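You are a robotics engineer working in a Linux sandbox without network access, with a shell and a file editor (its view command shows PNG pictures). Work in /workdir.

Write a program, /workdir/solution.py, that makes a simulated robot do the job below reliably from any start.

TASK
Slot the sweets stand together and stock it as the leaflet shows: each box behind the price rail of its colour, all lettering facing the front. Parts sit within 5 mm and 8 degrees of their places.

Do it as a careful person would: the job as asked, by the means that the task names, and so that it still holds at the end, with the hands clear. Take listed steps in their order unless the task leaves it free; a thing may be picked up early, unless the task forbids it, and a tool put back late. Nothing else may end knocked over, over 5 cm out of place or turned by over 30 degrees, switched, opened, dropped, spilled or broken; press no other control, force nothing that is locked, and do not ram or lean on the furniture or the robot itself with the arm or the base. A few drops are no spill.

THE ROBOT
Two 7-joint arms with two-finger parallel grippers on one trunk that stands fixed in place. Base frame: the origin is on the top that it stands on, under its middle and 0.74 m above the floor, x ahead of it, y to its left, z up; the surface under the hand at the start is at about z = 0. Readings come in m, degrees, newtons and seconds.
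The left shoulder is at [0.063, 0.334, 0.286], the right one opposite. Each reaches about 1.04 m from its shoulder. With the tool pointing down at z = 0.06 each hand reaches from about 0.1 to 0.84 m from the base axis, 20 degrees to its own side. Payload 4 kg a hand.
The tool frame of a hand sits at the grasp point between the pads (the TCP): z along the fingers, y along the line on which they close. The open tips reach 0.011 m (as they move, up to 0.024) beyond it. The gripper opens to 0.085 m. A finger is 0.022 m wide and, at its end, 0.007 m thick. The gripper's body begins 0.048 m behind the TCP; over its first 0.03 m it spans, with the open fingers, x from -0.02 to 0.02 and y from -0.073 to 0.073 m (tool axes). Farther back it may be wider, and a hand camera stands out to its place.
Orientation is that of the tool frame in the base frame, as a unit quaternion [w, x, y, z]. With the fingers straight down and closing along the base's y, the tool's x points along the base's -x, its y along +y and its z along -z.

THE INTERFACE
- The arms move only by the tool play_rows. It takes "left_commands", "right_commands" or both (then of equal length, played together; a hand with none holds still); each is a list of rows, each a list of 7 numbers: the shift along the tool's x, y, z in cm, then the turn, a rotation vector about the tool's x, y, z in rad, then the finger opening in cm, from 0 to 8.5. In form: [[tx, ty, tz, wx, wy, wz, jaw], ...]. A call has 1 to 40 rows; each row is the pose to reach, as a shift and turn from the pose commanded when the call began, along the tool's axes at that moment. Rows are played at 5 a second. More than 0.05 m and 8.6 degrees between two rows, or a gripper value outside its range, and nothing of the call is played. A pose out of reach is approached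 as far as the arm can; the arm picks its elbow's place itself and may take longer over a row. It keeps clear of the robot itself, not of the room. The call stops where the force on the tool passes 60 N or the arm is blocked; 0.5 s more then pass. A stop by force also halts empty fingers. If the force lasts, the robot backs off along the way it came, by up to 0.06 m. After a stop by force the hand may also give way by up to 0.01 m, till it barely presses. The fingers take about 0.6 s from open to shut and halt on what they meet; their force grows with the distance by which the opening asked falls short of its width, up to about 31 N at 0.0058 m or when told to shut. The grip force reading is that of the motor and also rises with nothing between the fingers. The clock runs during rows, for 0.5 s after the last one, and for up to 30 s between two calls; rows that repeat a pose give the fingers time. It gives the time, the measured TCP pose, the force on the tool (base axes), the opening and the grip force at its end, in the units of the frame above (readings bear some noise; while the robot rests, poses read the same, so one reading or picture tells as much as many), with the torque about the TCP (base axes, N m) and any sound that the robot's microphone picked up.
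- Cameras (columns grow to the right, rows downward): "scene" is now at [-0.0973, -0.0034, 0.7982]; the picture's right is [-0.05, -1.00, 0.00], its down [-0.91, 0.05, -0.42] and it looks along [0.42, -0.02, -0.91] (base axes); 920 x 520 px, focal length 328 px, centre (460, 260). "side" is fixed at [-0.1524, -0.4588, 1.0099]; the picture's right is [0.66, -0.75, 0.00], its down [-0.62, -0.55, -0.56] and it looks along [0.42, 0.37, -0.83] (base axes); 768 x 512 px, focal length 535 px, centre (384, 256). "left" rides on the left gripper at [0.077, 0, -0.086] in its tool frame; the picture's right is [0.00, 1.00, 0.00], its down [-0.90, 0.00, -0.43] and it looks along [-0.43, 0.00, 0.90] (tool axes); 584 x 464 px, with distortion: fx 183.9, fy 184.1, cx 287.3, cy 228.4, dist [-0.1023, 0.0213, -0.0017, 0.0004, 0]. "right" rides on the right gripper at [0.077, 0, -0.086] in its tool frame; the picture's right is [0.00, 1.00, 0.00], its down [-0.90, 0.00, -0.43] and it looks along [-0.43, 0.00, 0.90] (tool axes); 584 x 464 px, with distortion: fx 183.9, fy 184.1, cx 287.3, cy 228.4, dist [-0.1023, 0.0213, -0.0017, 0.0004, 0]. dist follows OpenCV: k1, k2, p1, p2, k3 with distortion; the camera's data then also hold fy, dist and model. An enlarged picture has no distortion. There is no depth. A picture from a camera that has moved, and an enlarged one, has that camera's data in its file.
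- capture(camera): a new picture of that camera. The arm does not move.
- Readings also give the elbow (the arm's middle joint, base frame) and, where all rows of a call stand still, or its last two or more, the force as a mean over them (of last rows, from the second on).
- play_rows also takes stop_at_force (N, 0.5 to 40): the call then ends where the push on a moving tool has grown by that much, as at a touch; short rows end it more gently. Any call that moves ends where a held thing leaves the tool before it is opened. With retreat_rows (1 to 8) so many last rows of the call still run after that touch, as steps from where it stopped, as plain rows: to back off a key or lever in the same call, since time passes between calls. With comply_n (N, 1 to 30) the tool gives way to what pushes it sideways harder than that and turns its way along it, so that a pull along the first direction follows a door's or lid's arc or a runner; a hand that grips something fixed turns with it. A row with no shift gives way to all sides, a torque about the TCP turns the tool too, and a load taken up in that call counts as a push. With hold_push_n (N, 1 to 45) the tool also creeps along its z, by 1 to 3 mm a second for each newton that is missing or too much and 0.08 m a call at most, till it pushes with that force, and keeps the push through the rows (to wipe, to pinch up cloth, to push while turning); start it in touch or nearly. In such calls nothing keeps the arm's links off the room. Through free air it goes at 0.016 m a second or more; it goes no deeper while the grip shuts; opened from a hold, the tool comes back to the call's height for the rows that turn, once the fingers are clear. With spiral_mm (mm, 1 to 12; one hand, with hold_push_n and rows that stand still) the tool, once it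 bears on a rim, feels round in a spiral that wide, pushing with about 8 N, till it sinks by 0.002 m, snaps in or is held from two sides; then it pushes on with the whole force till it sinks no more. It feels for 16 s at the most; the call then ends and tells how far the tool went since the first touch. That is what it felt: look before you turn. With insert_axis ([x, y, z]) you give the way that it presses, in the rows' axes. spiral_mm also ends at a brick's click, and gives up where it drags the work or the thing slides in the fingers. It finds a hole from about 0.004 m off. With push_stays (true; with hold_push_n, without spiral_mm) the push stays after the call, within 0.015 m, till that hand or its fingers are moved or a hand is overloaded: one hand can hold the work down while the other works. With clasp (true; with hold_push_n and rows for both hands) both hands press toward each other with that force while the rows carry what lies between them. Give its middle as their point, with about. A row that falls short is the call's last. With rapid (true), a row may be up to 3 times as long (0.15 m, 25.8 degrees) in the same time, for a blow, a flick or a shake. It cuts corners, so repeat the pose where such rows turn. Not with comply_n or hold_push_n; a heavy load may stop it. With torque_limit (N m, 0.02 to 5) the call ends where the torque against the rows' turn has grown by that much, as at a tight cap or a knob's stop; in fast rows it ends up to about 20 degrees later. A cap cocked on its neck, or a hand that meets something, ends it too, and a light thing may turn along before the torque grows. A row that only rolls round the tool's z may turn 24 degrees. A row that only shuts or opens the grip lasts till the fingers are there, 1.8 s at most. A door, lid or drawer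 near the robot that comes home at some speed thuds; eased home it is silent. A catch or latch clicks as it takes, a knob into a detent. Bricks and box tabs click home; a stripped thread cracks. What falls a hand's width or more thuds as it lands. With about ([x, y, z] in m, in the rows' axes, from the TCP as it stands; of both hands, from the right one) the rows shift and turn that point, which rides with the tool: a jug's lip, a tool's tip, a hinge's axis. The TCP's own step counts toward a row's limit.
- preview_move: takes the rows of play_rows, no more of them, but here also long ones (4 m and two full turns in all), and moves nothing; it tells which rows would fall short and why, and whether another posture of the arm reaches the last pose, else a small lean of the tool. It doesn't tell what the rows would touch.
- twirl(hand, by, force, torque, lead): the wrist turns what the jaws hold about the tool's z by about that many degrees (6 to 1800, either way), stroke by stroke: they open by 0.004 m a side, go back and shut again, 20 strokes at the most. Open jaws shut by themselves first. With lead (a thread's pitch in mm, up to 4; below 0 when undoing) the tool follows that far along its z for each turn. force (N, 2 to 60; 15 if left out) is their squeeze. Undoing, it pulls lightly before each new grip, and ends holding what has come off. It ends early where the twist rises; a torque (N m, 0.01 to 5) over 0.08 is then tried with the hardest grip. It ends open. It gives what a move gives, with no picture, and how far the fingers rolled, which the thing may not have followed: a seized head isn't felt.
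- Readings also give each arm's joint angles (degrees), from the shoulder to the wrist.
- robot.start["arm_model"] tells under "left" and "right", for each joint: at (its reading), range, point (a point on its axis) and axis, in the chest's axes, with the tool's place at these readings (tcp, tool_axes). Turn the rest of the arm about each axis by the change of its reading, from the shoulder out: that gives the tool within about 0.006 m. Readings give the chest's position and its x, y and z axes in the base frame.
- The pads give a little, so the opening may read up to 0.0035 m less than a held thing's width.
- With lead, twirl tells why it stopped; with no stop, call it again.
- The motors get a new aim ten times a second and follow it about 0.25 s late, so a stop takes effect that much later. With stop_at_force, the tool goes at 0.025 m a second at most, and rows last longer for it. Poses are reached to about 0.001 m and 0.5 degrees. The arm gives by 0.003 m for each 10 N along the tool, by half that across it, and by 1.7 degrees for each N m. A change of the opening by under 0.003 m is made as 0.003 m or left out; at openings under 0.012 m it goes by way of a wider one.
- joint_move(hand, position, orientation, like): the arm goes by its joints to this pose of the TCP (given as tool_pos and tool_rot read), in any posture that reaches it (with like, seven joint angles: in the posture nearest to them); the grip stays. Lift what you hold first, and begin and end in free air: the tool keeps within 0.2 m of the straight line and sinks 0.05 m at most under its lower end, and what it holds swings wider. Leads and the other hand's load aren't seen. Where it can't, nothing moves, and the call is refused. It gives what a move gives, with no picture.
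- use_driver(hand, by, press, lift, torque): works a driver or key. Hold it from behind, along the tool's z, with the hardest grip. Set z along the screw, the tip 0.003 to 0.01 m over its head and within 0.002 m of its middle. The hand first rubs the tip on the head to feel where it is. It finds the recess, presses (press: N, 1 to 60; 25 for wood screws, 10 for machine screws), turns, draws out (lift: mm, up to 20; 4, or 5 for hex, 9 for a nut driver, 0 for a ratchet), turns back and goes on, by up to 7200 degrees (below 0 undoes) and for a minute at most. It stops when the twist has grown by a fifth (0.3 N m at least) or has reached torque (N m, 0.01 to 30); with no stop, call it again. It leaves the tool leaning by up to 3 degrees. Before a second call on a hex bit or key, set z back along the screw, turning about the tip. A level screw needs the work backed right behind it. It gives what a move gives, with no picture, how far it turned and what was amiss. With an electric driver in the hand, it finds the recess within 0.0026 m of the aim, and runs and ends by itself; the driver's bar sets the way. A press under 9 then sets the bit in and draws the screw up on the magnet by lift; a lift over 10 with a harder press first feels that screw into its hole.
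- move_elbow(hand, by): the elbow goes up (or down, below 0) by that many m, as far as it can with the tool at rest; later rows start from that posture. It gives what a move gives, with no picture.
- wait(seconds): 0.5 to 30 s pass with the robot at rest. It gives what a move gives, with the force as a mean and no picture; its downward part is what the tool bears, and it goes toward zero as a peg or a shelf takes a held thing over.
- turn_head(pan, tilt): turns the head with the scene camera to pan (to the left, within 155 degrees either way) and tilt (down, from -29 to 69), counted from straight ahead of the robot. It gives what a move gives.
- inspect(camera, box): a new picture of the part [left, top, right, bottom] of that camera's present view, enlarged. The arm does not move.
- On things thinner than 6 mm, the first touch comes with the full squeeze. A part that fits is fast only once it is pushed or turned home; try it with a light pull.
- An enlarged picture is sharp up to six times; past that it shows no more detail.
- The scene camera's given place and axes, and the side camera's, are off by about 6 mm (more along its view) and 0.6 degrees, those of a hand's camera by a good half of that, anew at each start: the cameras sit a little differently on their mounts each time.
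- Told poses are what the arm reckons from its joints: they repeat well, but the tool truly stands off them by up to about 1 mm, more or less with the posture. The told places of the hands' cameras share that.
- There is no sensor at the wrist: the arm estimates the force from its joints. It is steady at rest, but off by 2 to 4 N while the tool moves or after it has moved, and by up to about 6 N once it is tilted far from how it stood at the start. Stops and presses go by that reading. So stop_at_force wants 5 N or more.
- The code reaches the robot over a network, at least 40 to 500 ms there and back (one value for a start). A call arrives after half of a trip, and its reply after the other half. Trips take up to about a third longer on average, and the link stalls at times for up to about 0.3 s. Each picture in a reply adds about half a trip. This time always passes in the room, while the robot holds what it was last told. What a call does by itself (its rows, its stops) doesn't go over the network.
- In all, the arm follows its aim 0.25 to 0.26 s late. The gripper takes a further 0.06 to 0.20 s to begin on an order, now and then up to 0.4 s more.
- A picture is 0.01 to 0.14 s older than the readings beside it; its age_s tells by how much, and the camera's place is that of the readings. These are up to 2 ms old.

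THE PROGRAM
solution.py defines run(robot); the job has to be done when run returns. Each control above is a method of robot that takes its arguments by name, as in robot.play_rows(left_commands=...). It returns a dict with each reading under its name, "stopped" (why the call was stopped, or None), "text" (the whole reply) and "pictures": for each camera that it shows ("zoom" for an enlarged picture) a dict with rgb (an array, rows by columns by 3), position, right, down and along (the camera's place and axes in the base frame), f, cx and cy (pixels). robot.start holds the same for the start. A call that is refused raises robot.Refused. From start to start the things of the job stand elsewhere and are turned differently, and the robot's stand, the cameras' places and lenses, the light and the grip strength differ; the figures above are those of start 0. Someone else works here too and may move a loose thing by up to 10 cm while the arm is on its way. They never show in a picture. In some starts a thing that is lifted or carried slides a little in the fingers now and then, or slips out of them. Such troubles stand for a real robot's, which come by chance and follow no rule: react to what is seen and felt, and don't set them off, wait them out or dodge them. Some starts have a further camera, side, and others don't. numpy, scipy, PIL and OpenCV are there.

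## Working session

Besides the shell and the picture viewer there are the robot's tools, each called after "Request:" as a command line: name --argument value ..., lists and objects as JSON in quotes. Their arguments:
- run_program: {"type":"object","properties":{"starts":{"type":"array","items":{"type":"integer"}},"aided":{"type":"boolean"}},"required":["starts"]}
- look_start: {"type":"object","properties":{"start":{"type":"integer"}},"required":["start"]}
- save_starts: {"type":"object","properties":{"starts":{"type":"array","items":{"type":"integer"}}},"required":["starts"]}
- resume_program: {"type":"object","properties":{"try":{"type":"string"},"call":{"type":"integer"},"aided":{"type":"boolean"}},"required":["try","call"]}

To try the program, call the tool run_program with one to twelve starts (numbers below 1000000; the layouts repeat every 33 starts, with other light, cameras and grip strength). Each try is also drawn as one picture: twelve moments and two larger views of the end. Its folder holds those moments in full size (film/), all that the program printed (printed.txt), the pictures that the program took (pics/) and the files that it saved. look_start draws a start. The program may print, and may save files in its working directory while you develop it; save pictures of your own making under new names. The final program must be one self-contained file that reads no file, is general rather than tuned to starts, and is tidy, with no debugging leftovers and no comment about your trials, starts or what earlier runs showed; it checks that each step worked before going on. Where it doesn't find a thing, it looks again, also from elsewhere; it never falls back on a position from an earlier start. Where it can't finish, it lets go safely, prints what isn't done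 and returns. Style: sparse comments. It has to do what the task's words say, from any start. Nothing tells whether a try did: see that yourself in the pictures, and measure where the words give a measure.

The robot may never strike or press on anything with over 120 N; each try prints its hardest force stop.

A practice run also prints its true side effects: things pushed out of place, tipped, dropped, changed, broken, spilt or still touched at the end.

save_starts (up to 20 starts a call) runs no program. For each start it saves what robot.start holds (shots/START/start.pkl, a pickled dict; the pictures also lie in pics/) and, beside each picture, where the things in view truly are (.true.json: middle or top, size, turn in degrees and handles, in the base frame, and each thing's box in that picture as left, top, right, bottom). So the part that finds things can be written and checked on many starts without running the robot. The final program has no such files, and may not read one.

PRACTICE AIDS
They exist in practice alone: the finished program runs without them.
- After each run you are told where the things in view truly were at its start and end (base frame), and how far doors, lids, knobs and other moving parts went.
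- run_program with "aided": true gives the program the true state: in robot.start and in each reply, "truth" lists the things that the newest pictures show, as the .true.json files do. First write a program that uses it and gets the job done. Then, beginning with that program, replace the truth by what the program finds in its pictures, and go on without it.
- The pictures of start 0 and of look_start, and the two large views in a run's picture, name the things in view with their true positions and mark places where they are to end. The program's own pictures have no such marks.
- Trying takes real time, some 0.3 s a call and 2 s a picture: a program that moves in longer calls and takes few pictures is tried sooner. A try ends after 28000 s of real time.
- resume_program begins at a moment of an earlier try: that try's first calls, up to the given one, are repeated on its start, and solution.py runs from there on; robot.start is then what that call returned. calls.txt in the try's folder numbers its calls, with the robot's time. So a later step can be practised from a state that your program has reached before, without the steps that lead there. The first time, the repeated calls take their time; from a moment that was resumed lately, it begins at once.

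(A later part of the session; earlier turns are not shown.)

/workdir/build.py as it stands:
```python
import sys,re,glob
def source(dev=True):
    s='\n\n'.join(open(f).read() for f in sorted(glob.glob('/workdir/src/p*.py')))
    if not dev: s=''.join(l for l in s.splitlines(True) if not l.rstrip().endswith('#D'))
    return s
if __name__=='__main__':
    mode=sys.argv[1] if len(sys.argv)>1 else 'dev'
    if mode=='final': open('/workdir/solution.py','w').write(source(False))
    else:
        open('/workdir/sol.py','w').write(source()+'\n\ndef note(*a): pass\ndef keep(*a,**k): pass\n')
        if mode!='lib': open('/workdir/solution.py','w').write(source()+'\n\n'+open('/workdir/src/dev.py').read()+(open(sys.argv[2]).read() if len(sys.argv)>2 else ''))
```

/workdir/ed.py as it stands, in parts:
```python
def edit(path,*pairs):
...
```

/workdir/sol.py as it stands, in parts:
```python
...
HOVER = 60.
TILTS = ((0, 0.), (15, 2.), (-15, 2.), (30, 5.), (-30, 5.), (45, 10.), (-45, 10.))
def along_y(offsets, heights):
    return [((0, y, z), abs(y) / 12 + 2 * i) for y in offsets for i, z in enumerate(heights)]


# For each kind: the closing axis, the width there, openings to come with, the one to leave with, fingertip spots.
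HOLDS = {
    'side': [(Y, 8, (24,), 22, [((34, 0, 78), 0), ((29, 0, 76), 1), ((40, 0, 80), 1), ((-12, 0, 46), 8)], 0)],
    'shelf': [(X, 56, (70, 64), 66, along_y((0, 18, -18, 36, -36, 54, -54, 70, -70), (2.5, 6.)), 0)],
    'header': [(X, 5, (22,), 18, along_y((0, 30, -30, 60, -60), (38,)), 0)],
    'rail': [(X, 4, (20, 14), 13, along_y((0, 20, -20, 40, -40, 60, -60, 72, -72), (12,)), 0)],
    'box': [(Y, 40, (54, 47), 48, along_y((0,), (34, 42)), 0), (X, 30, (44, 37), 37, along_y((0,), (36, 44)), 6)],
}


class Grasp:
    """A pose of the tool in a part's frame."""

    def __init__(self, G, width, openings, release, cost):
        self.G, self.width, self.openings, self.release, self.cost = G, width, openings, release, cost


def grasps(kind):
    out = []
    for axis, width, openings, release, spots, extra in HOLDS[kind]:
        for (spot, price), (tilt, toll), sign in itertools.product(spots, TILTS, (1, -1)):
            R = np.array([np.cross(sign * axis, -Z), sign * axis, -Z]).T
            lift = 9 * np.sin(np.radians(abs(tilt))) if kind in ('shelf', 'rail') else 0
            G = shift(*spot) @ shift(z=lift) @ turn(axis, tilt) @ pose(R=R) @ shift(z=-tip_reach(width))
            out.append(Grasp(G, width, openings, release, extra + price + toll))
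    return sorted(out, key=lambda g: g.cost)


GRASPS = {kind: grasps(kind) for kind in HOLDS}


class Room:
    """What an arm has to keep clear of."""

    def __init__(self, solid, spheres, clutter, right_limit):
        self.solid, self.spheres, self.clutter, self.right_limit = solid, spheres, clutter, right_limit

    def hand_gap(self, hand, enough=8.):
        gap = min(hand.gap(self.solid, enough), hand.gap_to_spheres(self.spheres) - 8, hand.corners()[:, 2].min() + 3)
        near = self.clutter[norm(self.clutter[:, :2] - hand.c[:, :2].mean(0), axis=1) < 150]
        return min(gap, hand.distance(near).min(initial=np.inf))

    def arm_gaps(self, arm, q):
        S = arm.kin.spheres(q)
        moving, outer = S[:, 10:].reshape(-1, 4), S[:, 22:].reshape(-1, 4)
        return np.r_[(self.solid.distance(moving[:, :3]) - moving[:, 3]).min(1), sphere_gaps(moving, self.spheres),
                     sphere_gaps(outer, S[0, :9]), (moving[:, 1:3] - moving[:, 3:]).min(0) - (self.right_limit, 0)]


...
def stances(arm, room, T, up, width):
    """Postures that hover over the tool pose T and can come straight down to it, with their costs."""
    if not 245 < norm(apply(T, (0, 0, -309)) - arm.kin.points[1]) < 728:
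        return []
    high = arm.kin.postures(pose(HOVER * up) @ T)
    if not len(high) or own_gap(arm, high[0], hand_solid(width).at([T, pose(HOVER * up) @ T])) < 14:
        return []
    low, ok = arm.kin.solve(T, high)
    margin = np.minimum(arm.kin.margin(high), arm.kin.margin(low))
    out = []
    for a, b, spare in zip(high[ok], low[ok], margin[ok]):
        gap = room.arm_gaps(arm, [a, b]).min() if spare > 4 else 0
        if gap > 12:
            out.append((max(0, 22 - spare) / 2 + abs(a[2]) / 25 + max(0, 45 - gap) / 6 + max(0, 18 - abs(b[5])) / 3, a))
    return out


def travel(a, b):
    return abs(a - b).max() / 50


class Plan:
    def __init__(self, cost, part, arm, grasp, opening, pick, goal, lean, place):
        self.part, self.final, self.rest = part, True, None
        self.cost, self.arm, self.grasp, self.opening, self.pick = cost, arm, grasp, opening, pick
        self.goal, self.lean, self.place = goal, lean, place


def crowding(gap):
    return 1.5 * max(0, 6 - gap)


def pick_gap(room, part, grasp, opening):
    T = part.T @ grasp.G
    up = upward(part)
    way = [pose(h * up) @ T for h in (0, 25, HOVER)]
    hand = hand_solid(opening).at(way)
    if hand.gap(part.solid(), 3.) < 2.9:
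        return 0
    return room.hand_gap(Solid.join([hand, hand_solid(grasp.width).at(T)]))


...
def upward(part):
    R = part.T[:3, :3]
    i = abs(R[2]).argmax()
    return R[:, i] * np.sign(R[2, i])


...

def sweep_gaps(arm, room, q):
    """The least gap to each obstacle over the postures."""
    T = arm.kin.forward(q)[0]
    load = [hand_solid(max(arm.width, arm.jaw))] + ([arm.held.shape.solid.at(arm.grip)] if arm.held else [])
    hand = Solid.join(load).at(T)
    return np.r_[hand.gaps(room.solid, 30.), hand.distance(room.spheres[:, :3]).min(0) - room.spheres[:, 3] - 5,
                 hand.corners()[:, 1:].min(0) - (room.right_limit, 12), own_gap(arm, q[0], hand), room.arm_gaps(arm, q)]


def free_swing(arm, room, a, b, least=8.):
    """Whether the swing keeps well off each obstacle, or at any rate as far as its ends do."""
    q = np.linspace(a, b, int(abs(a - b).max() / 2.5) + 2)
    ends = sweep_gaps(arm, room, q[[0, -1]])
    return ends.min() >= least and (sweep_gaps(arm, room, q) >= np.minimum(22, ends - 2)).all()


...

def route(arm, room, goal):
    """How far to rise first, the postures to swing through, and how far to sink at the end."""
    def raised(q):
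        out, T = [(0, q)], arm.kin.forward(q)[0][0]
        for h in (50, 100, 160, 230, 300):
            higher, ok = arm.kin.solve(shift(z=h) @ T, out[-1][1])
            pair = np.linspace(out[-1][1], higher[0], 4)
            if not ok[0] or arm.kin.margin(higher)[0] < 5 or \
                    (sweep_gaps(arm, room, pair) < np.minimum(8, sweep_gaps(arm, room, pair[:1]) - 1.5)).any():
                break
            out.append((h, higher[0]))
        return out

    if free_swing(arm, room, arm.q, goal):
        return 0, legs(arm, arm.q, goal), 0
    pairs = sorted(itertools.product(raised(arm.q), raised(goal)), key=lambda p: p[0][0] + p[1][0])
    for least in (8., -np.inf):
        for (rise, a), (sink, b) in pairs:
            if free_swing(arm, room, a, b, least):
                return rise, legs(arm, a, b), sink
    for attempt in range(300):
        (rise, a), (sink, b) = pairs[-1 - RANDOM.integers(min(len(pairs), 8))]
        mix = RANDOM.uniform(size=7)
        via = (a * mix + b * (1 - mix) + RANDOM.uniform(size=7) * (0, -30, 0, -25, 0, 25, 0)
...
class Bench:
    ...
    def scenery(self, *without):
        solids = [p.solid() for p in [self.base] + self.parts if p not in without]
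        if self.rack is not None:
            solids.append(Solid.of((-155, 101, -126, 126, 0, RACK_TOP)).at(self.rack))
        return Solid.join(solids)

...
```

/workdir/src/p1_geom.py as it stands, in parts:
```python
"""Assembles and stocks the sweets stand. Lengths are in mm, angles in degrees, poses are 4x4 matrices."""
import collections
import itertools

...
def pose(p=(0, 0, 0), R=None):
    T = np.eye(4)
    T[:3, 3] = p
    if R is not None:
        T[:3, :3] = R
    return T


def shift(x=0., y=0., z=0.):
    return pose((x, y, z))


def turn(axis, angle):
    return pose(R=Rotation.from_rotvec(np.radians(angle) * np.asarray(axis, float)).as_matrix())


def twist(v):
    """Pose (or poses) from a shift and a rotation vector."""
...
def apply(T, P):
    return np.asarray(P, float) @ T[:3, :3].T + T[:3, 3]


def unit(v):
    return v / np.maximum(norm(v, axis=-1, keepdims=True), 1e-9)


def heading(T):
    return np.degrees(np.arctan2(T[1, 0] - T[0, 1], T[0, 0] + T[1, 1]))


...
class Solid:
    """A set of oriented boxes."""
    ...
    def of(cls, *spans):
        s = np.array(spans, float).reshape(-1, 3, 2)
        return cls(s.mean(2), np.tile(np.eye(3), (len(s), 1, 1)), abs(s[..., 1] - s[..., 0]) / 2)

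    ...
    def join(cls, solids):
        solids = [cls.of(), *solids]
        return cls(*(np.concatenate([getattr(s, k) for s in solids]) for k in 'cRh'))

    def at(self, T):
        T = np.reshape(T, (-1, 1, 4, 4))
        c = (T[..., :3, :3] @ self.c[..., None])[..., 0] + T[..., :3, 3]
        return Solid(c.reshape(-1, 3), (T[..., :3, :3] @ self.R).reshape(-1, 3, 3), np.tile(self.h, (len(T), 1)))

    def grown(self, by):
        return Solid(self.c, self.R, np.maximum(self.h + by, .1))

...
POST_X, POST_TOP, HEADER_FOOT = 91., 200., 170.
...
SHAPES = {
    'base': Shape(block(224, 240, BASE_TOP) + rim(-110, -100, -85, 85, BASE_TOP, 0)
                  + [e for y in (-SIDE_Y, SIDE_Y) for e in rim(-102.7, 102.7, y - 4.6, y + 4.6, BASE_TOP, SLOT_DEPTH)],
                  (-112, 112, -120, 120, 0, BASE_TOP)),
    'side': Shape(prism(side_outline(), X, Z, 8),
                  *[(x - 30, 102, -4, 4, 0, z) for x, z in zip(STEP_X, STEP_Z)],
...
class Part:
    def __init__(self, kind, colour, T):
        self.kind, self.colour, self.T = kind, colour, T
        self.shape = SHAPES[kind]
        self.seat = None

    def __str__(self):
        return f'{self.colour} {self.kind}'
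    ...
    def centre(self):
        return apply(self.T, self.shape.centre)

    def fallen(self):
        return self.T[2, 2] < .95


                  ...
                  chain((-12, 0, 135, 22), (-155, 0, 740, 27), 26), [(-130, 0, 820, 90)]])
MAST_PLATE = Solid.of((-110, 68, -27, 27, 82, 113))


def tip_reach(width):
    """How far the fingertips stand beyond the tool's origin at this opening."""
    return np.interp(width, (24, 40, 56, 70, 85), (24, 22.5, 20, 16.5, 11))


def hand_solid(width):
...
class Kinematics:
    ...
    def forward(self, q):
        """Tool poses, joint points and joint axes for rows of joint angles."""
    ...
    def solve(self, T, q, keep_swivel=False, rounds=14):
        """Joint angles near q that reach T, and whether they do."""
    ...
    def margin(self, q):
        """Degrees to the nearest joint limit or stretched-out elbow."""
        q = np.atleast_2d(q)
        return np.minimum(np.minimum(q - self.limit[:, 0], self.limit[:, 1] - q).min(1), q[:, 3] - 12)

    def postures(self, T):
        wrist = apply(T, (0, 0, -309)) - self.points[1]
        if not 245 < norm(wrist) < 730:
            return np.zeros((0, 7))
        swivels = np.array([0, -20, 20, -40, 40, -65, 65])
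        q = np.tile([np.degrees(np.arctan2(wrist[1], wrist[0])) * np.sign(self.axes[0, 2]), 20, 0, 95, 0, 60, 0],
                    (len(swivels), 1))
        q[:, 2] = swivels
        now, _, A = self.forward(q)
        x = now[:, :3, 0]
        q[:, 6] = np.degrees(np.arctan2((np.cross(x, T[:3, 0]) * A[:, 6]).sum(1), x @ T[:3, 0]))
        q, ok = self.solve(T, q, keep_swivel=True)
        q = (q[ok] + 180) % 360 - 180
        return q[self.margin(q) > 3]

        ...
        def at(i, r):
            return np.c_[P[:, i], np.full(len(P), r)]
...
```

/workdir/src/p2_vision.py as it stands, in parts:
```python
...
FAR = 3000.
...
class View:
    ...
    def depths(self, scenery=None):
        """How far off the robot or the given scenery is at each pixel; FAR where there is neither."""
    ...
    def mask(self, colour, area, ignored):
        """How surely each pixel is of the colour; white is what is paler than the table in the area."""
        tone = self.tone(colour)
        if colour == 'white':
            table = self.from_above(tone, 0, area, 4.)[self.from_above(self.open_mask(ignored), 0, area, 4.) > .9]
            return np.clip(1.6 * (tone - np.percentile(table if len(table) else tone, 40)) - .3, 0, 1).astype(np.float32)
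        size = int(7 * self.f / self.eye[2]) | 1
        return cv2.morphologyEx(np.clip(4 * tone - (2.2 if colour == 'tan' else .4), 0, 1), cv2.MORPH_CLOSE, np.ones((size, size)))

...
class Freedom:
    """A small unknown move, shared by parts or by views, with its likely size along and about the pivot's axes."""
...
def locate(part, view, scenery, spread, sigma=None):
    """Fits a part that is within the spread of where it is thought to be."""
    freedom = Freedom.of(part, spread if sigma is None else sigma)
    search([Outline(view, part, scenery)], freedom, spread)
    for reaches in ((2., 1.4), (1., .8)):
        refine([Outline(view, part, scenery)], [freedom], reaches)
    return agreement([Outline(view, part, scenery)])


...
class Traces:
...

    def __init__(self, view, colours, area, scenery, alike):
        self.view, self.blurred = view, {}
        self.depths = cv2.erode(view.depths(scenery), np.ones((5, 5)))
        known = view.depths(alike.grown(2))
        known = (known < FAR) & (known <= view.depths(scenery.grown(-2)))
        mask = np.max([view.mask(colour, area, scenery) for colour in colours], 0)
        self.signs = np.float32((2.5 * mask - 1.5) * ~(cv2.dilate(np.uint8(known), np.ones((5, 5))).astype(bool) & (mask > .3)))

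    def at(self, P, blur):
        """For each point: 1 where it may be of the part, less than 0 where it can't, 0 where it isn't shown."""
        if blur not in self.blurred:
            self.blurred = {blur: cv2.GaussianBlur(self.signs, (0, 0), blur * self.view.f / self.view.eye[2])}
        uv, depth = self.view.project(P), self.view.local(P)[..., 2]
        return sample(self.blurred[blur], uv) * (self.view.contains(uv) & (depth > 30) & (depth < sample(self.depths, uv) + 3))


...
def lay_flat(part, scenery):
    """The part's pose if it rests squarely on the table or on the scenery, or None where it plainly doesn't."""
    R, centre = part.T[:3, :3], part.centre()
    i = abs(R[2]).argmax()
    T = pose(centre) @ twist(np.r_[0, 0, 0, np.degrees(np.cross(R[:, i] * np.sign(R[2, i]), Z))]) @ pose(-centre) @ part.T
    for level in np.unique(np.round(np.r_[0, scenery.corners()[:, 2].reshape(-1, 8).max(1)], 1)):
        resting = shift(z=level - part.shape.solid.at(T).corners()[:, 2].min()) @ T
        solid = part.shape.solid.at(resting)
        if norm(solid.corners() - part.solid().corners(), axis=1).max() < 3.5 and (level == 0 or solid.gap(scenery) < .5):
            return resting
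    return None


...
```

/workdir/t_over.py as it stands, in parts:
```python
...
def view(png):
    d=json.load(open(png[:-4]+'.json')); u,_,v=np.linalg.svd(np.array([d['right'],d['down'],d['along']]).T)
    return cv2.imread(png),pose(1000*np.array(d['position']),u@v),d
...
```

```bash
cd /workdir && cat fake.py && cat replay.py ed.py lg.sh && cat t_tan.py && ls runs | tail -30
```

```text
"""Offline stand-in for the robot (no dynamics): python3 fake.py start [event ...]
events: drop:N[:lie] slide:N move:N base:N  (N = number of the pick), upto:K (seats), from:K (first K seats already filled), seed:S"""
import sys,os,pickle,shutil,itertools,time
import numpy as np,cv2
sys.path.insert(0,'/workdir')
import replay
from tr import truth
from numpy.linalg import inv,norm
from scipy.spatial.transform import Rotation
COL={'yellow':(200,160,40),'red':(150,35,30),'green':(30,115,55),'blue':(40,70,160),'tan':(165,125,85),'white':(190,188,180),
     'dark':(30,25,15),'wood':(95,62,35),'black':(35,35,35),'table':(100,102,106),'pocket':(150,148,142),'ink':(215,210,200)}
NAMES={'stepped side':('side','tan'),'white shelf':('shelf','white'),'gum box':('box','blue'),'mint box':('box','green'),'toffee box':('box','red'),
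 'blue price rail':('rail','blue'),'green price rail':('rail','green'),'red price rail':('rail','red')}
def looks(m,kind,c):
    if kind=='base':
        return [((-112,112,-120,120,0,10),c),((-102.7,102.7,-103,103,10,10.1),'dark'),((-110,-100,-85,85,22,22.05),'red')]+[((*s,10,22),c) for s in
          [(-112,112,-93.4,93.4),(-112,112,102.6,120),(-112,112,-120,-102.6),(-112,-102.7,-103,103),(102.7,112,-103,103)]]
    if kind=='shelf':
        out=[((-28,28,a,b,0,4),c) for a,b in((-93.25,93.25),(102.75,110),(-110,-102.75))]
        xs=(-28,-24,-19,-11.15,-8.7,8.7,21.15,28)
        for x0,x1 in zip(xs,xs[1:]):
            x=(x0+x1)/2; cuts=[]
            if -24<x<-19: cuts=[(-85.7,85.7,4.1,'dark')]
            if -11.15<x<21.15: cuts=[(y-21.15,y+21.15,6,'pocket') for y in(-62,0,62)]
            if abs(x)<8.7: cuts=[(-102.75,-93.25,0,None)]+cuts+[(93.25,102.75,0,None)]
            y=-110
            for a,b,h,k in cuts:
                out.append(((x0,x1,y,a,0,12),c)); y=b
                if k: out.append(((x0,x1,a,b,1,h),k))
            out.append(((x0,x1,y,110,0,12),c))
        return out
    S=m.SHAPES[kind].solid; out=[(tuple(np.c_[cc-h,cc+h].ravel()),c) for cc,h in zip(S.c,S.h)]
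    if kind=='header': out.append(((-2.55,-2.5,-85,85,17,57),'red'))
    if kind=='rail': out+=[((-2.05,-2,y,y+5,12,22),'ink') for y in range(-45,45,9)]
    if kind=='box':
        out=[((-14.7,14.7,-19.7,19.7,.3,55.7),c)]
        for s in(-1,1):
            x=sorted((s*14.7,s*14.75))
            out+=[((*x,*r),'ink') for r in((-7,7,11,15),(-7,7,23,27),(-9,-5,13,25),(5,9,13,25),(-15,15,33,36),(-13,13,44,47))]
    return out
FACES=[(0,1,3,2),(4,6,7,5),(0,4,5,1),(2,3,7,6),(0,2,6,4),(1,5,7,3)]
LIGHT=np.array([-.35,.2,.9])
def render(m,items,spheres,T,f,cx,cy,W,H,rng):
    k=2; f*=k; cx=(cx+.5)*k-.5; cy=(cy+.5)*k-.5; img=np.zeros((H*k,W*k,3),np.uint8)+110; zb=np.zeros((H*k,W*k),np.float32); Ti=inv(T)
    for solid,cols in items:
        C=m.apply(Ti,solid.corners()).reshape(-1,8,3)
        for b,c,R,col in zip(C,solid.c,solid.R,cols):
            if b[:,2].max()<8: continue
            for fi,fc in enumerate(FACES):
                nw=R[:,fi//2]*(1 if fi%2 else -1); n=Ti[:3,:3]@nw; P=b[list(fc)]; d=n@P[0]
                if d>-1e-3: continue
                if P[:,2].min()<8:
                    Q=[]
                    for p,q in zip(P,np.roll(P,-1,0)):
                        if p[2]>=8: Q.append(p)
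                        if (p[2]>=8)!=(q[2]>=8): Q.append(p+(q-p)*(8-p[2])/(q[2]-p[2]))
                    if len(Q)<3: continue
                    P=np.array(Q)
                uv=P[:,:2]/P[:,2:]*f+(cx,cy)
                x0,y0=np.maximum(np.ceil(uv.min(0)),0).astype(int); x1,y1=np.minimum(np.floor(uv.max(0))+1,(W*k,H*k)).astype(int)
                if x1<=x0 or y1<=y0: continue
                u=np.arange(x0,x1,dtype=np.float32)[None]; v=np.arange(y0,y1,dtype=np.float32)[:,None]
                w=np.float32(n[0]/f/d)*(u-np.float32(cx))+(np.float32(n[1]/f/d)*(v-np.float32(cy))+np.float32(n[2]/d))
                ok=w>zb[y0:y1,x0:x1]; e=np.roll(uv,-1,0)-uv; sg=np.sign((uv[:,0]*e[:,1]-uv[:,1]*e[:,0]).sum())
                for p,q in zip(np.float32(uv),np.float32(e*sg)): ok&=q[0]*(v-p[1])>=q[1]*(u-p[0])
                zb[y0:y1,x0:x1][ok]=w[ok]; img[y0:y1,x0:x1][ok]=np.array(COL[col])*(.62+.38*max(nw@LIGHT,-.3))
    for s,col in spheres:
        c=m.apply(Ti,s[:3]); r=s[3]*.85
        if c[2]<r+10 or norm(c[:2])>1.6*c[2]: continue
        x,y=c[:2]/c[2]*f+(cx,cy); r=r*f/c[2]; x0,y0=max(0,int(x-r)),max(0,int(y-r)); x1,y1=min(W*k,int(x+r)),min(H*k,int(y+r))
        if x1<=x0 or y1<=y0: continue
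        v,u=np.ogrid[y0:y1,x0:x1]; ok=((u-x)**2+(v-y)**2<r*r)&(1/c[2]>zb[y0:y1,x0:x1]); zb[y0:y1,x0:x1][ok]=1/c[2]; img[y0:y1,x0:x1][ok]=col
    img=cv2.GaussianBlur(cv2.resize(img,(W,H),interpolation=cv2.INTER_AREA),(0,0),.7)
    return np.uint8(np.clip(img+1.5*rng.standard_normal(img.shape,dtype=np.float32),0,255))
LIES={'up':(0,0,0),'front':(0,90,0),'back':(0,-90,0),'left':(90,0,0),'right':(-90,0,0),'down':(180,0,0)}
KLIES={'box':list(LIES),'rail':['front','back'],'header':['front','back'],'side':['left','right'],'shelf':['up','down','down','front']}
class Fake:
    class Refused(Exception): pass
    def __init__(s,m,start,events):
        s.m=m; s.ev=[e.split(':') for e in events]; opt={e[0]:int(e[1]) for e in s.ev}; s.opt=opt
        s.rng=np.random.default_rng(start+1000*opt.get('seed',0)); s.t=0; s.picks=0; s.pending=[]; s.said=set(); s.calls=0
        s.st=st=pickle.load(open(f'/workdir/shots/{start}/start.pkl','rb'))
        b=pickle.load(open('/workdir/bases.pkl','rb'))[start]
        s.base=m.Part('base','yellow',m.flat(*b[:2,3],0,0)); s.parts=[]
        os.chdir('/workdir'); tt=truth(start)
        for t in tt:
            k,c=NAMES[t['name']]; T=m.flat(*(1000*np.array(t['centre'])),t['yaw']+(0 if k=='side' else 90))
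            if k=='shelf' and t['tilt']>2: T=T@m.turn(m.Y,t['tilt'])
            s.parts.append(m.Part(k,c,T@m.shift(*-m.SHAPES[k].centre)))
        g=[p for p in s.parts if (p.kind,p.colour)==('rail','green')][0]
        s.rack=m.flat(*m.apply(g.T,(44,0,0))[:2],0,m.heading(g.T)); s.parts.append(m.Part('header','yellow',s.rack@m.shift(z=6)))
        x,y=s.base.T[:2,3]
        s.fixed=m.Solid.of((x+140,x+290,y-480,y-265,0,130))
        for kind,c,n in m.KIT:
            while sum((p.kind,p.colour)==(kind,c) for p in s.parts)<n:
                p=m.Part(kind,c,np.eye(4)); s.parts.append(p); s.scatter(p,(x-180,y),'up',12)
        s.seats=m.leaflet(s.base)
        for seat in s.seats: seat.part=m.Part(seat.kind,seat.colour,seat.goal())
        for seat in s.seats[:opt.get('from',0)]: [p for p in s.parts if (p.kind,p.colour)==(seat.kind,seat.colour) and not p.seat][0].seat=seat
        for p in s.parts:
            if p.seat: p.T=p.seat.part.T
        s.arms={n:m.Arm(st,n) for n in m.HANDS}
        s.mount={n:inv(a.T)@m.told_pose(st['pictures'][n]) for n,a in s.arms.items()}
        for a in s.arms.values(): a.T=a.aim=a.kin.forward(a.q)[0][0]; a.err=m.twist(s.rng.normal(size=6)*(.4,.4,.3,0,0,0))
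        s.off={n:m.twist(s.rng.normal(size=6)*np.array((2,2,4,.2,.2,.2))*(1.5 if n=='scene' else 1)) for n in('scene',*m.HANDS)}
        s.head=m.pose((-98.4,0,797.2),Rotation.from_matrix(np.array([[0,-1,0],[-.9144,0,-.4048],[.4048,0,-.9144]]).T).as_matrix())
        s.start=dict(st,**s.reply()); s.start['pictures']={n:dict(st['pictures'][n],**s.axes(s.told(n))) for n in s.off}
        for p in s.start['pictures'].values(): p['rgb']=np.zeros_like(p['rgb'])+110
    def say(s,*a):
        k=' '.join(str(x) for x in a if not isinstance(x,float))
        if k not in s.said: s.said.add(k); s.m.note('SIM',*a); print('  SIM',s.calls,*[round(x,1) if isinstance(x,float) else x for x in a],flush=True)
    def others(s,*wo):
        m=s.m; return m.Solid.join([p.solid() for p in [s.base]+s.parts if p not in wo]+[s.fixed,m.MAST_PLATE,m.Solid.of((-155,101,-126,126,0,5.5)).at(s.rack)])
    def scatter(s,p,xy,lie,clear=1):
        m=s.m; O=m.Solid.join([s.others(p),m.Solid.of((-60,60,-60,60,0,99),(0,120,270,390,0,99),(0,120,-390,-270,0,99))])
        for i in range(3000):
            T=m.flat(*(xy+s.rng.normal(size=2)*(15+i/6)),0,s.rng.uniform(0,360))@m.twist((0,0,0,*LIES[lie]))@m.shift(*-p.shape.centre)
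            p.T=m.shift(z=-p.shape.solid.at(T).corners()[:,2].min())@T
            if p.solid().gap(O)>clear and 60<p.centre()[0]<s.base.T[0,3]+60: return
    def axes(s,T): return dict(position=T[:3,3]/1000,right=T[:3,0],down=T[:3,1],along=T[:3,2])
    def told(s,n): return s.head if n=='scene' else s.arms[n].T@s.mount[n]
    def reply(s,stopped=None,dt=0):
        s.t+=dt; s.calls+=1; r={'stopped':stopped,'text':'','t':s.t,'pictures':{}}
        for n,a in s.arms.items():
            x,y,z,w=Rotation.from_matrix(a.T[:3,:3]).as_quat()
            r.update({f'{n}_tool_pos':a.T[:3,3]/1000,f'{n}_tool_rot':[w,x,y,z],f'{n}_joint angles':a.q.copy(),f'{n}_grip_width':a.width/1000,f'{n}_ft_force':[0,0,0]})
        return r
    def true(s,a): return a.err@a.T
    def put(s,a,q):
        m=s.m; a.q=q; a.T=a.kin.forward(q)[0][0]; T=s.true(a); mate=[b for b in s.arms.values() if b is not a][0]
        if a.held:
            a.held.T=T@a.grip; a.way+=norm(T[:3,3]-a.last); a.last=T[:3,3]
            for e in list(s.pending):
                if e[0] in('drop','slide') and a.way>e[-1]:
                    s.pending.remove(e); p=a.held
                    if e[0]=='slide':
                        d=T[:3,:3].T@-m.Z*(1,0,1); a.grip=m.pose(d*(6 if p.kind in('rail','shelf') else 14))@a.grip; s.say('slide',p,s.picks)
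                    else:
                        a.held=None; a.width=a.jaw; lie=e[2] if len(e)>3 else s.rng.choice(KLIES[p.kind]); s.scatter(p,p.centre()[:2],lie); s.say('DROP',p,lie,p.centre().round())
        hand=m.hand_solid(a.width).at(T); S=a.kin.spheres(q)[0]
        near=[p for p in [s.base]+s.parts if norm(p.centre()-T[:3,3])<400 and p is not a.held]
        for p in near:
            g=min(hand.gap(p.solid(),2.),p.solid().gap_to_spheres(S[10:])+4)
            if g<-.8: s.say('HIT hand',a.name,p,s.picks,float(g))
            if a.held and a.held.solid().gap(p.solid(),2.)<(-16.5 if p.seat or p is s.base else -1): s.say('HIT held',a.held,p,s.picks)
        g=min(hand.gap(m.Solid.join([s.fixed,m.MAST_PLATE,m.hand_solid(mate.width).at(s.true(mate))])),hand.corners()[:,2].min()+1,hand.gap_to_spheres(np.vstack([m.MAST,mate.kin.spheres(mate.q)[0]]))+3,m.sphere_gaps(S[10:],np.vstack([m.MAST,mate.kin.spheres(mate.q)[0]])).min()+5)
        if g<0: s.say('HIT room',a.name,s.picks,float(g))
    def jaw(s,a,w):
        m=s.m; T=s.true(a); mate=[b for b in s.arms.values() if b is not a][0]; before=a.jaw; a.jaw=w
        if a.held and w>a.width+.5:
            p,a.held=a.held,None; a.width=w
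            if mate.held is p: mate.grip=inv(s.true(mate))@p.T; return
            for seat in s.seats:
                if (seat.kind,seat.colour)==(p.kind,p.colour):
                    e=m.untwist(inv(seat.nearest(p.T))@p.T)
                    if norm(e[:3])<25:
                        if abs(e[:2]).max()<2 and -4<e[2]<seat.depth-1 and abs(e[[3,5]]).max()<2.5 and abs(e[4])<6: p.T=seat.nearest(p.T); p.seat=seat; return
                        s.say('MISPLACED',seat.name,e.round(1))
            R=p.T[:3,:3]; i=abs(R[2]).argmax(); low=p.solid().corners()[:,2].min()
            if abs(R[2,i])>.97 and -4<low<16:
                up=R[:,i]*np.sign(R[2,i]); c=p.centre(); p.T=m.pose(c)@m.twist((0,0,0,*np.degrees(np.cross(up,m.Z))))@m.pose(-c)@p.T
                if low<5: p.T=m.shift(z=-p.solid().corners()[:,2].min())@p.T
            else: s.scatter(p,p.centre()[:2],s.rng.choice(KLIES[p.kind])); s.say('FELL',p,s.picks,float(low))
        elif not a.held:
            if w<a.width:
                tip=m.tip_reach(w); G=np.stack(np.meshgrid(np.linspace(-10,10,5),np.arange(-a.width/2,a.width/2,.1),tip-np.r_[3.5,5,7,10,15,22,30]),-1).reshape(-1,3)
                for p in s.parts:
                    if norm(p.centre()-T[:3,3])>200: continue
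                    I=G[p.solid().distance(m.apply(T,G)).min(0)<=0]
                    if len(I)>3 and np.ptp(I[:,1])>w:
                        if mate.held is not p:
                            R=p.T[:3,:3]; i=abs(T[:3,1]@R).argmax(); ax=R[:,i]*np.sign(T[:3,1]@R[:,i]); c=m.apply(T,I.mean(0))
                            p.T=m.pose(c)@m.twist((0,0,0,*np.degrees(np.cross(ax,T[:3,1]))))@m.pose(-c)@p.T
                            I=G[p.solid().distance(m.apply(T,G)).min(0)<=0]
                            p.T=m.pose(-T[:3,1]*(I[:,1].max()+I[:,1].min())/2)@p.T
                        a.width=np.ptp(I[:,1]); a.held=p; p.seat=None; a.grip=inv(T)@p.T; a.way=0; a.last=T[:3,3]; s.picks+=1
                        s.pending=[e+[s.rng.uniform(30,330)] for e in s.ev if int(e[1])==s.picks and e[0] in('drop','slide')]
                        return
            a.width=w
    def meddle(s,a):
        m=s.m
        for e in list(s.ev):
            if e[0]=='move' and int(e[1])==s.picks+1 and a.T[2,3]<190 and not a.held and a.jaw<80:
                p=min(s.parts,key=lambda p:norm(p.centre()-a.T[:3,3]+(0,0,80)))
                if not p.seat: s.ev.remove(e); s.scatter(p,p.centre()[:2]+m.unit(s.rng.normal(size=2))*70,'up',8); s.say('MOVED',p,p.centre().round())
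            if e[0]=='base' and int(e[1])==s.picks and a.held:
                s.ev.remove(e); D=s.base.T@m.flat(*s.rng.uniform(0,1,2)*(30,-20)+(10,0),0,s.rng.uniform(-10,10))@inv(s.base.T)
                for p in [s.base]+[p for p in s.parts if p.seat]+[x.part for x in s.seats]: p.T=D@p.T
                s.say('BASE MOVED',m.untwist(s.base.T).round())
    def targets(s,k):
        for n,a in s.arms.items():
            if k.get(n+'_commands'): return a,[(a.aim@s.m.twist(np.r_[np.array(r[:3])*10,np.degrees(r[3:6])]),r[6]*10) for r in k[n+'_commands']]
    def play_rows(s,**k):
        a,rows=s.targets(k); last=a.aim
        assert len(rows)<=40
        for T,w in rows:
            v=s.m.untwist(inv(last)@T); last=T
            if norm(v[:3])>50 or norm(v[3:])>(24 if norm(v[:5])<.01 else 8.6) or not 0<=w<=85: raise s.Refused('row too long %s'%v)
        for T,w in rows:
            q,ok=a.kin.solve(T,a.q)
            if not ok[0] or (q[0]<a.kin.limit[:,0]).any() or (q[0]>a.kin.limit[:,1]).any(): s.say('out of reach',s.picks); a.aim=a.T; return s.reply('short',1)
            a.aim=T; s.put(a,q[0]); s.jaw(a,w); s.meddle(a)
        return s.reply(None,.5+.2*len(rows))
    def preview_move(s,**k):
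        a,rows=s.targets(k); q=a.q
        for T,w in rows:
            q,ok=a.kin.solve(T,q)
            if not ok[0]: return {f'{a.name} hand would fall short':True}
        return {}
    def joint_move(s,hand,position,orientation,like):
        a=s.arms[hand]; goal=np.array(like); d=abs(goal-a.q).max()
        for q in np.linspace(a.q,goal,int(d/4)+2)[1:]: s.put(a,q); s.meddle(a)
        a.aim=a.T; return s.reply(None,1+d/25)
    def wait(s,seconds): return s.reply(None,seconds)
    def turn_head(s,pan,tilt): return s.reply(None,1)
    def capture(s,camera):
        r=s.reply(); r['pictures']={camera:dict(s.start['pictures'][camera],**s.axes(s.told(camera)))}; return r
    def inspect(s,camera,box):
        m=s.m; L=s.st['pictures'][camera]; H,W=L['rgb'].shape[:2]; l,t,r,b=box
        assert 0<=l<r<=W and 0<=t<b<=H,box
        P=np.array([(l,t),(r,t),(l,b),(r,b)],float); K=np.array([[L['f'],0,L['cx']],[0,L['f'],L['cy']],[0,0,1]])
        xy=cv2.undistortPoints(P[:,None],K,np.array(L.get('dist',np.zeros(5)),float))[:,0]
        lo,hi=xy.min(0),xy.max(0); f=min(W/(hi-lo)[0],H/(hi-lo)[1]); cx,cy=np.array((W,H))/2-f*(lo+hi)/2
        items=[]
        def add(spec,T): items.append((m.Solid.of(*[x[0] for x in spec]).at(T),[x[1] for x in spec]))
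        add([((-300,1500,-1500,1500,-20,0),'table')],np.eye(4)); items.append((s.fixed,['white'])); items.append((m.MAST_PLATE.grown(-3),['black']))
        add([((a+4,a+40,-126,126,0,16),'wood') for a in(-176,-132,-88,-44,0,44)]+[((-155,101,-126,126,0,5.5),'dark')],s.rack)
        for p in [s.base]+s.parts: add(looks(m,p.kind,p.colour),p.T)
        spheres=[(x,60) for x in m.MAST[:-4]]
        for a in s.arms.values():
            h=m.hand_solid(a.width).grown(-.5).at(s.true(a)); h=m.Solid(*(np.delete(x,[4,5,6] if a.name==camera else [],0) for x in(h.c,h.R,h.h))); items.append((h,['black']*len(h.c))); spheres+=[(x,170) for x in a.kin.spheres(a.q)[0]]
        T=s.told(camera); true=(T if camera=='scene' else s.arms[camera].err@T)@s.off[camera]
        out=s.reply(None,.3); out['pictures']={'zoom':dict(s.axes(T),f=f,cx=cx,cy=cy,rgb=render(m,items,spheres,true,f,cx,cy,W,H,s.rng))}
        return out
if __name__=='__main__':
    start=int(sys.argv[1]); d='/workdir/out/'+'_'.join(sys.argv[1:]).replace(':','')
    shutil.rmtree(d,ignore_errors=True); os.makedirs(d); os.chdir(d); m=replay.module(); R=Fake(m,start,sys.argv[2:]); os.chdir(d)
    k0,k1=R.opt.get('from',0),R.opt.get('upto',18)
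    if k0 or k1<18:
        take,survey=m.Job.take_stock,m.Job.survey
        def quick(job):
            job.base=m.Part('base','yellow',R.base.T.copy()); job.seats=m.leaflet(job.base); job.rack=R.rack; job.body.face_table()
            for n,c in job.body.cameras.items(): c.offset=R.off[n]
            for p in R.parts:
                q=m.Part(p.kind,p.colour,p.T.copy()); job.parts.append(q)
                if p.seat: q.seat=job.seats[R.seats.index(p.seat)]; q.seat.part=q
            job.fence(); job.seats=job.seats[:k1]
            for a in job.body.arms: job.rest(a)
        m.Job.survey=quick
    m.run(R)
    print('RESULT',sys.argv[1:],'seated %d of %d'%(sum(p.seat is not None for p in R.parts),k1),'picks',R.picks,'calls',R.calls)
"""python3 replay.py runs/NNN_startS [maxcall]: runs the present code against the recorded replies, in out/"""
import sys,os,pickle,glob,cv2,shutil,types
sys.path.insert(0,'/workdir')
import build
class Diverged(BaseException): pass
def records(d):
    f=open(d+'/replies.pkl','rb'); out=[]
    while True:
        try: out.append(pickle.load(f))
        except EOFError: break
    pics=sorted(p for p in glob.glob(d+'/pics/*.png'))
    for name,k,r in out:
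        for c,p in r.get('pictures',{}).items():
            m=[x for x in pics if x.endswith('_'+c+'.png')]
            if m: p['file']=m[0]; pics.remove(m[0])
    return out
def load(r):
    r=dict(r)
    if 'pictures' in r: r['pictures']={c:dict(p,rgb=cv2.imread(p['file'])[...,::-1].copy()) for c,p in r['pictures'].items() if 'file' in p}
    return r
class Replay:
    class Refused(Exception): pass
    def __init__(s,d,limit=1e9):
        s.rec=records(os.path.abspath(d)); s.start=load(s.rec[0][2]); s.i=0; s.limit=limit
    def __getattr__(s,name):
        def f(**k):
            s.i+=1
            # moves that the new code leaves out or adds are passed over
            while name in('inspect','capture') and s.i<len(s.rec) and s.rec[s.i][0] not in('inspect','capture') and LOOSE: s.i+=1
            if s.i>=len(s.rec) or s.i>s.limit: raise Diverged('end of record')
            if s.rec[s.i][0]!=name: raise Diverged(f'{s.i}: {name} but recorded {s.rec[s.i][0]}')
            r=s.rec[s.i][2]
            if 'refused' in r: raise s.Refused(r['refused'])
            return load(r)
        return f
LOOSE=False
def module(dev=True):
    m=types.ModuleType('solm'); src=build.source()+'\n\n'+(open('/workdir/src/dev.py').read() if dev else 'def note(*a): pass\ndef keep(*a,**k): pass\n')
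    fn='/tmp/solm%d.py'%os.getpid(); open(fn,'w').write(src); sys.modules['solm']=m; exec(compile(src,fn,'exec'),m.__dict__); return m
def fresh():
    shutil.rmtree('/workdir/out',ignore_errors=True); os.makedirs('/workdir/out'); os.chdir('/workdir/out')
def views(m,d):
    """all enlarged pictures of a run as (call, camera name, View), and the Body"""
    R=Replay(d); body=m.Body(R); out=[]; n=0
    for name,k,r in R.rec[1:]:
        if 'refused' in r: continue
        n+=1
        if 'left_tool_pos' in r:
            for a in body.arms: a.read(r)
        if name=='inspect': out.append((n,k['camera'],m.View(load(r)['pictures']['zoom'],body.cameras[k['camera']],*body.blockers())))
    return out,body
if __name__=='__main__':
    R=Replay(sys.argv[1],int(sys.argv[2]) if len(sys.argv)>2 else 1e9); fresh(); m=module(); m.run(R)
def edit(path,*pairs):
    s=open(path).read()
    for a,b in zip(pairs[::2],pairs[1::2]):
        if isinstance(a,tuple):
            assert s.count(a[0])==1,(a[0],s.count(a[0])); i=s.index(a[0]); j=s.index(a[1],i+1) if a[1] else len(s); s=s[:i]+b+s[j:]
        else:
            assert s.count(a)==1,(a,s.count(a)); s=s.replace(a,b)
    open(path,'w').write(s)
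#!/bin/bash
# lg.sh run pattern
grep -E "$2" runs/$1/log.txt | sed -E 's/array\(//g; s/\]\)/]/g; s/np.float64//g; s/ +/ /g; s/\[ /[/g; s/ [0-9]+s\]/]/' | cut -c1-${3:-200}
import replay,sys,os,numpy as np,cv2
os.chdir('/workdir/out'); m=replay.module(False)
rows=[]
for s in (33,36,40,46):
    V,body=replay.views(m,'/workdir/runs/011_start%d'%s)
    hv=[v for n,c,v in V if c=='right'][3:5]+[v for n,c,v in V if c=='scene'][3:4]
    row=[]
    for v in hv:
        t=v.tone('tan'); im=np.clip(v.rgb[...,::-1]*105,0,255).astype(np.uint8)
        col=np.zeros_like(im); col[t>.15]=(120,0,0); col[t>.4]=(0,120,0); col[t>.55]=(0,200,200); col[t>.8]=(255,255,255)
        for a in(im,col): row.append(cv2.resize(a,(300,240),interpolation=cv2.INTER_AREA))
    rows.append(np.hstack(row))
cv2.imwrite('/workdir/m.png',np.vstack(rows))
009_start1
009_start10
009_start12
009_start16
009_start2
009_start3
010_start33
010_start35
010_start36
010_start37
010_start38
010_start39
010_start40
010_start41
010_start42
010_start44
010_start46
010_start48
011_start33
011_start35
011_start36
011_start37
011_start38
011_start39
011_start40
011_start41
011_start42
011_start44
011_start46
011_start48
```

```bash
cd /workdir && cat > /tmp/e1.py <<'EOF'
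from ed import edit
edit('src/p1_geom.py',
'''def heading(T):''','''def aligning(a, b):
    """The least turn that takes the direction a to b."""
    return turn(unit(np.cross(a, b)), np.degrees(np.arctan2(norm(np.cross(a, b)), a @ b)))


def heading(T):''',
'''        self.seat = None

    def __str__''','''        self.seat, self.stray = None, False

    def __str__''',
'''MAST_PLATE = Solid.of((-110, 68, -27, 27, 82, 113))
''','''MAST_PLATE = Solid.of((-110, 68, -27, 27, 82, 113))
WRIST = np.array((0, 0, -309.))
''',
'''        wrist = apply(T, (0, 0, -309)) - self.points[1]
        if not 245 < norm(wrist) < 730:
            return np.zeros((0, 7))
''','''        if not self.spans(T):
            return np.zeros((0, 7))
        wrist = apply(T, WRIST) - self.points[1]
''',
'''    def postures(self, T):''','''    def spans(self, T):
        return 245 < norm(apply(T, WRIST) - self.points[1]) < 728

    def postures(self, T):''')
edit('src/p4_plan.py',
('''HOLDS = {''','''class Room:'''),'''HOLDS = {
    'side': [(Y, 8, (24,), 22, [((34, 0, 78), 0), ((29, 0, 76), 1), ((40, 0, 80), 1), ((-12, 0, 46), 8)], 0)],
    'shelf': [(X, 56, (70, 64), 66, along_y((0, 18, -18, 36, -36, 54, -54, 70, -70), (-2.5, 2.5, 6.)), 0)],
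    'header': [(X, 5, (22,), 18, along_y((0, 30, -30, 60, -60), (28, 38)), 0)],
    'rail': [(X, 4, (20, 14), 13, along_y((0, 20, -20, 40, -40, 60, -60, 72, -72), (12,)), 0)],
    'box': [(Y, 40, (54, 47), 48, along_y((0,), (28, 34, 42)), 0), (X, 30, (44, 37), 37, along_y((0,), (36, 44)), 6)],
}
# Further holds, from any side, on parts that have fallen: the closing axis, the width there, spots midway in the part.
LENGTHWISE = (0, 24, -24, 48, -48, 70, -70)
SPARE_HOLDS = {
    'side': [(X, 22, [(POST_X, 0, 125), (POST_X, 0, 155)]), (Z, 66, [(-35, 0, 33)]), (Z, 45, [(-72, 0, 22.5)]),
             (Y, 8, [(x, 0, 18) for x in (-80, -30, 30, 80)] + [(88, 0, 70), (88, 0, 150)])],
    'shelf': [(axis, width, [(0, y, 6) for y in (*LENGTHWISE, 92, -92)]) for axis, width in ((X, 56), (Z, 12))],
    'header': [(Z, 62, [(0, y, 31) for y in LENGTHWISE]), (X, 5, [(0, y, 31) for y in (*LENGTHWISE, 95, -95)])],
    'rail': [(axis, width, [(0, y, 13) for y in LENGTHWISE]) for axis, width in ((Z, 26), (X, 4))],
    'box': [(axis, width, [(0, 0, z) for z in (15, 28, 41)]) for axis, width in ((Y, 40), (X, 30))] + [(Z, 56, [(0, 0, 28)])],
}


class Grasp:
    """A pose of the tool in a part's frame: its fingertips at the spot, coming along down and then tilted."""

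    def __init__(self, spot, axis, down, tilt, width, openings, release, cost):
        R = np.array([np.cross(axis, down), axis, down]).T
        self.G = pose(spot) @ turn(axis, tilt) @ pose(R=R) @ shift(z=-tip_reach(width))
        self.width, self.openings, self.release, self.cost = width, openings, release, cost


def grasps(kind):
    for axis, width, openings, release, spots, extra in HOLDS[kind]:
        for (spot, price), (tilt, toll), sign in itertools.product(spots, TILTS, (1, -1)):
            lift = 9 * np.sin(np.radians(abs(tilt))) if kind in ('shelf', 'rail') else 0
            yield Grasp(spot + lift * Z, sign * axis, -Z, tilt, width, openings, release, extra + price + toll)


def spare_grasps(kind):
    shape = SHAPES[kind]
    for axis, width, spots in SPARE_HOLDS[kind]:
        for down, spot, (tilt, toll), sign in itertools.product((X, Y, Z, -X, -Y, -Z), spots, TILTS, (1, -1)):
            half = abs(down) @ shape.size / 2
            if down @ axis or abs(tilt) > 6 * half:
                continue
            for short in (0, 3) if half > 5 else (0,):
                depth = min(half - .4, 5) - short - 11 * np.sin(np.radians(abs(tilt))) * (half < 14)
                yield Grasp(spot + depth * down, sign * axis, down, tilt, width, (width + 14, width + 8), width + 12,
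                            norm(spot - shape.centre) / 16 + toll * (1 + 2 * (half < 5)) + short)


GRASPS = {kind: sorted(grasps(kind), key=lambda g: g.cost) for kind in HOLDS}
SPARE_GRASPS = {kind: sorted(spare_grasps(kind), key=lambda g: g.cost) for kind in HOLDS}


''',
'''    if not 245 < norm(apply(T, (0, 0, -309)) - arm.kin.points[1]) < 728:
        return []
    high =''','''    if not arm.kin.spans(T):
        return []
    high =''',
('''class Plan:''','''def crowding'''),'''class Plan:
    """How an arm takes a part and where it brings it; without a goal it hands the part over."""

    def __init__(self, cost, part, arm, grasp, opening, pick, goal, lean, place):
        self.part, self.seat, self.rest = part, None, None
        self.cost, self.arm, self.grasp, self.opening, self.pick = cost, arm, grasp, opening, pick
        self.goal, self.lean, self.place = goal, lean, place


''',
('''def pick_gap''','''def sweep_gaps'''),'''def upward(part, grasp):
    """The way in which a part is lifted."""
    if not part.fallen():
        return part.T[:3, 2]
    closing = (part.T @ grasp.G)[:3, 1]
    return unit(Z - closing[2] * closing)


def pick_gap(room, part, grasp, opening):
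    T, up = part.T @ grasp.G, upward(part, grasp)
    hand = hand_solid(opening).at([pose(h * up) @ T for h in (0, 25, HOVER)])
    if hand.gap(part.solid(), 3.) < 2.9:
        return 0
    return room.hand_gap(Solid.join([hand, hand_solid(grasp.width).at(T)]).at(shift(z=2. * part.fallen())))


def place_gap(room, T, grasp):
    way = [shift(z=h) @ T for h in (0, 25, HOVER)]
    return room.hand_gap(Solid.join([hand_solid(grasp.release).at(way), hand_solid(grasp.width).at(T)]))


def hands_gap(G, held, grasp):
    """The gap between a hand that holds a part at G and one that takes it over by the grasp."""
    if norm(apply(G, WRIST) - apply(grasp.G, WRIST)) < 260:
        return 0
    giving = hand_solid(held.release).at([G @ shift(z=-h) for h in (0, 25, HOVER)])
    taking = hand_solid(grasp.openings[0]).at([grasp.G @ shift(z=-h) for h in (0, 25, HOVER)])
    return Solid.join([giving, hand_solid(held.width).at(G)]).gap(
        Solid.join([taking, hand_solid(grasp.width).at(grasp.G)]), 14.)


def best_place(arm, room, goals, grasp, G, starts, least=2.5):
    """The cheapest of the goals for a part that is held so, as cost, goal, lean and posture."""
    options = []
    for goal, leans in goals:
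        for lean in leans:
            T = goal @ turn(Y, -lean) @ G
            gap = place_gap(room, T, grasp) if T[2, 2] < -.55 else 0
            if gap > least:
                blind = 6 * (T[0, 0] > .3)
                options += [(crowding(gap) + blind + cost + min(travel(a, b) + c for c, a in starts), goal, lean, b)
                            for cost, b in stances(arm, room, T, Z, grasp.release)]
                break
    return min(options, key=lambda o: o[0], default=None)


def best_plan(part, choice, rooms, tolls, onward, banned):
    """The cheapest way for an arm to take the part by a grasp of the choice; onward prices the rest of the way."""
    best, found = None, 0
    for grasp in choice:
        if best and (grasp.cost + 2 > best.cost or found > 8):
            break
        T = part.T @ grasp.G
        for arm, room in rooms.items():
            if T[2, 2] > -.6 or (arm, grasp) in banned or not arm.kin.spans(T):
                continue
            gap, opening = max((min(pick_gap(room, part, grasp, w), 6) - 1.5 * i, w)
                               for i, w in enumerate(grasp.openings))
            if gap < (2. if opening == grasp.openings[0] else .5):
                continue
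            picks = [(c + travel(arm.q, q) / 2, q) for c, q in stances(arm, room, T, upward(part, grasp), opening)]
            place = onward(arm, room, grasp, picks) if picks else None
            if place:
                found += 1
                cost = grasp.cost + crowding(gap) + place[0] + tolls[arm]
                if not best or cost < best.cost:
                    pick = min(picks, key=lambda p: p[0] + travel(p[1], place[3]))[1]
                    best = Plan(cost, part, arm, grasp, opening, pick, *place[1:])
    return best


''',
('''def route(arm, room, goal):''','''    if free_swing(arm, room, arm.q, goal)'''),'''def raised(arm, room, q):
    """Heights to which the hand can rise straight from the posture, with the postures there."""
    out, T = [(0, q)], arm.kin.forward(q)[0][0]
    for h in (50, 100, 160, 230, 300):
        higher, ok = arm.kin.solve(shift(z=h) @ T, out[-1][1])
        pair = np.linspace(out[-1][1], higher[0], 4)
        if not ok[0] or arm.kin.margin(higher)[0] < 5 or \\
                (sweep_gaps(arm, room, pair) < np.minimum(8, sweep_gaps(arm, room, pair[:1]) - 1.5)).any():
            break
        out.append((h, higher[0]))
    return out


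def route(arm, room, goal):
    """How far to rise first, the postures to swing through, and how far to sink at the end."""
''',
'''itertools.product(raised(arm.q), raised(goal))''','''itertools.product(raised(arm, room, arm.q), raised(arm, room, goal))''')
edit('src/p2_vision.py',
'''import_placeholder''','') if False else None
edit('src/p2_vision.py',
'''    freedom = Freedom.of(part, spread if sigma is None else sigma)
''','''    sigma = spread if sigma is None else sigma
    freedom = Freedom([part], sigma, pose(part.centre())) if part.fallen() else Freedom.of(part, sigma)
''',
'''(2.2 if colour == 'tan' else .4)''','''(1.6 if colour == 'tan' else .4)''',
('''    def __init__(self, view, colours, area, scenery, alike):''','''    def at(self, P, blur):'''),'''    def __init__(self, view, alike, area, scenery):
        self.view, self.blurred, signs = view, {}, []
        self.depths = cv2.erode(view.depths(scenery), np.ones((5, 5)))
        inner = view.depths(scenery.grown(-2))
        for colour, solid in alike.items():
            known, mask = view.depths(solid.grown(2)), view.mask(colour, area, scenery)
            known = cv2.dilate(np.uint8((known < FAR) & (known <= inner)), np.ones((5, 5)))
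            signs.append((2.5 * mask - 1.5) * ((known == 0) | (mask < .3)))
        self.signs = np.float32(np.max(signs, 0))

''',
'''    T = pose(centre) @ twist(np.r_[0, 0, 0, np.degrees(np.cross(R[:, i] * np.sign(R[2, i]), Z))]) @ pose(-centre) @ part.T
''','''    T = pose(centre) @ aligning(R[:, i] * np.sign(R[2, i]), Z) @ pose(-centre) @ part.T
''')
edit('src/p1_geom.py','import collections\n','')
EOF
PYTHONPATH=/workdir python3 /tmp/e1.py && python3 build.py lib && python3 -c "
import time;t=time.time()
import sol;print(time.time()-t,{k:(len(sol.GRASPS[k]),len(sol.SPARE_GRASPS[k])) for k in sol.GRASPS})"
```

```text
0.5980229377746582 {'side': (56, 944), 'shelf': (378, 1872), 'header': (140, 1484), 'rail': (126, 1204), 'box': (70, 784)}
```

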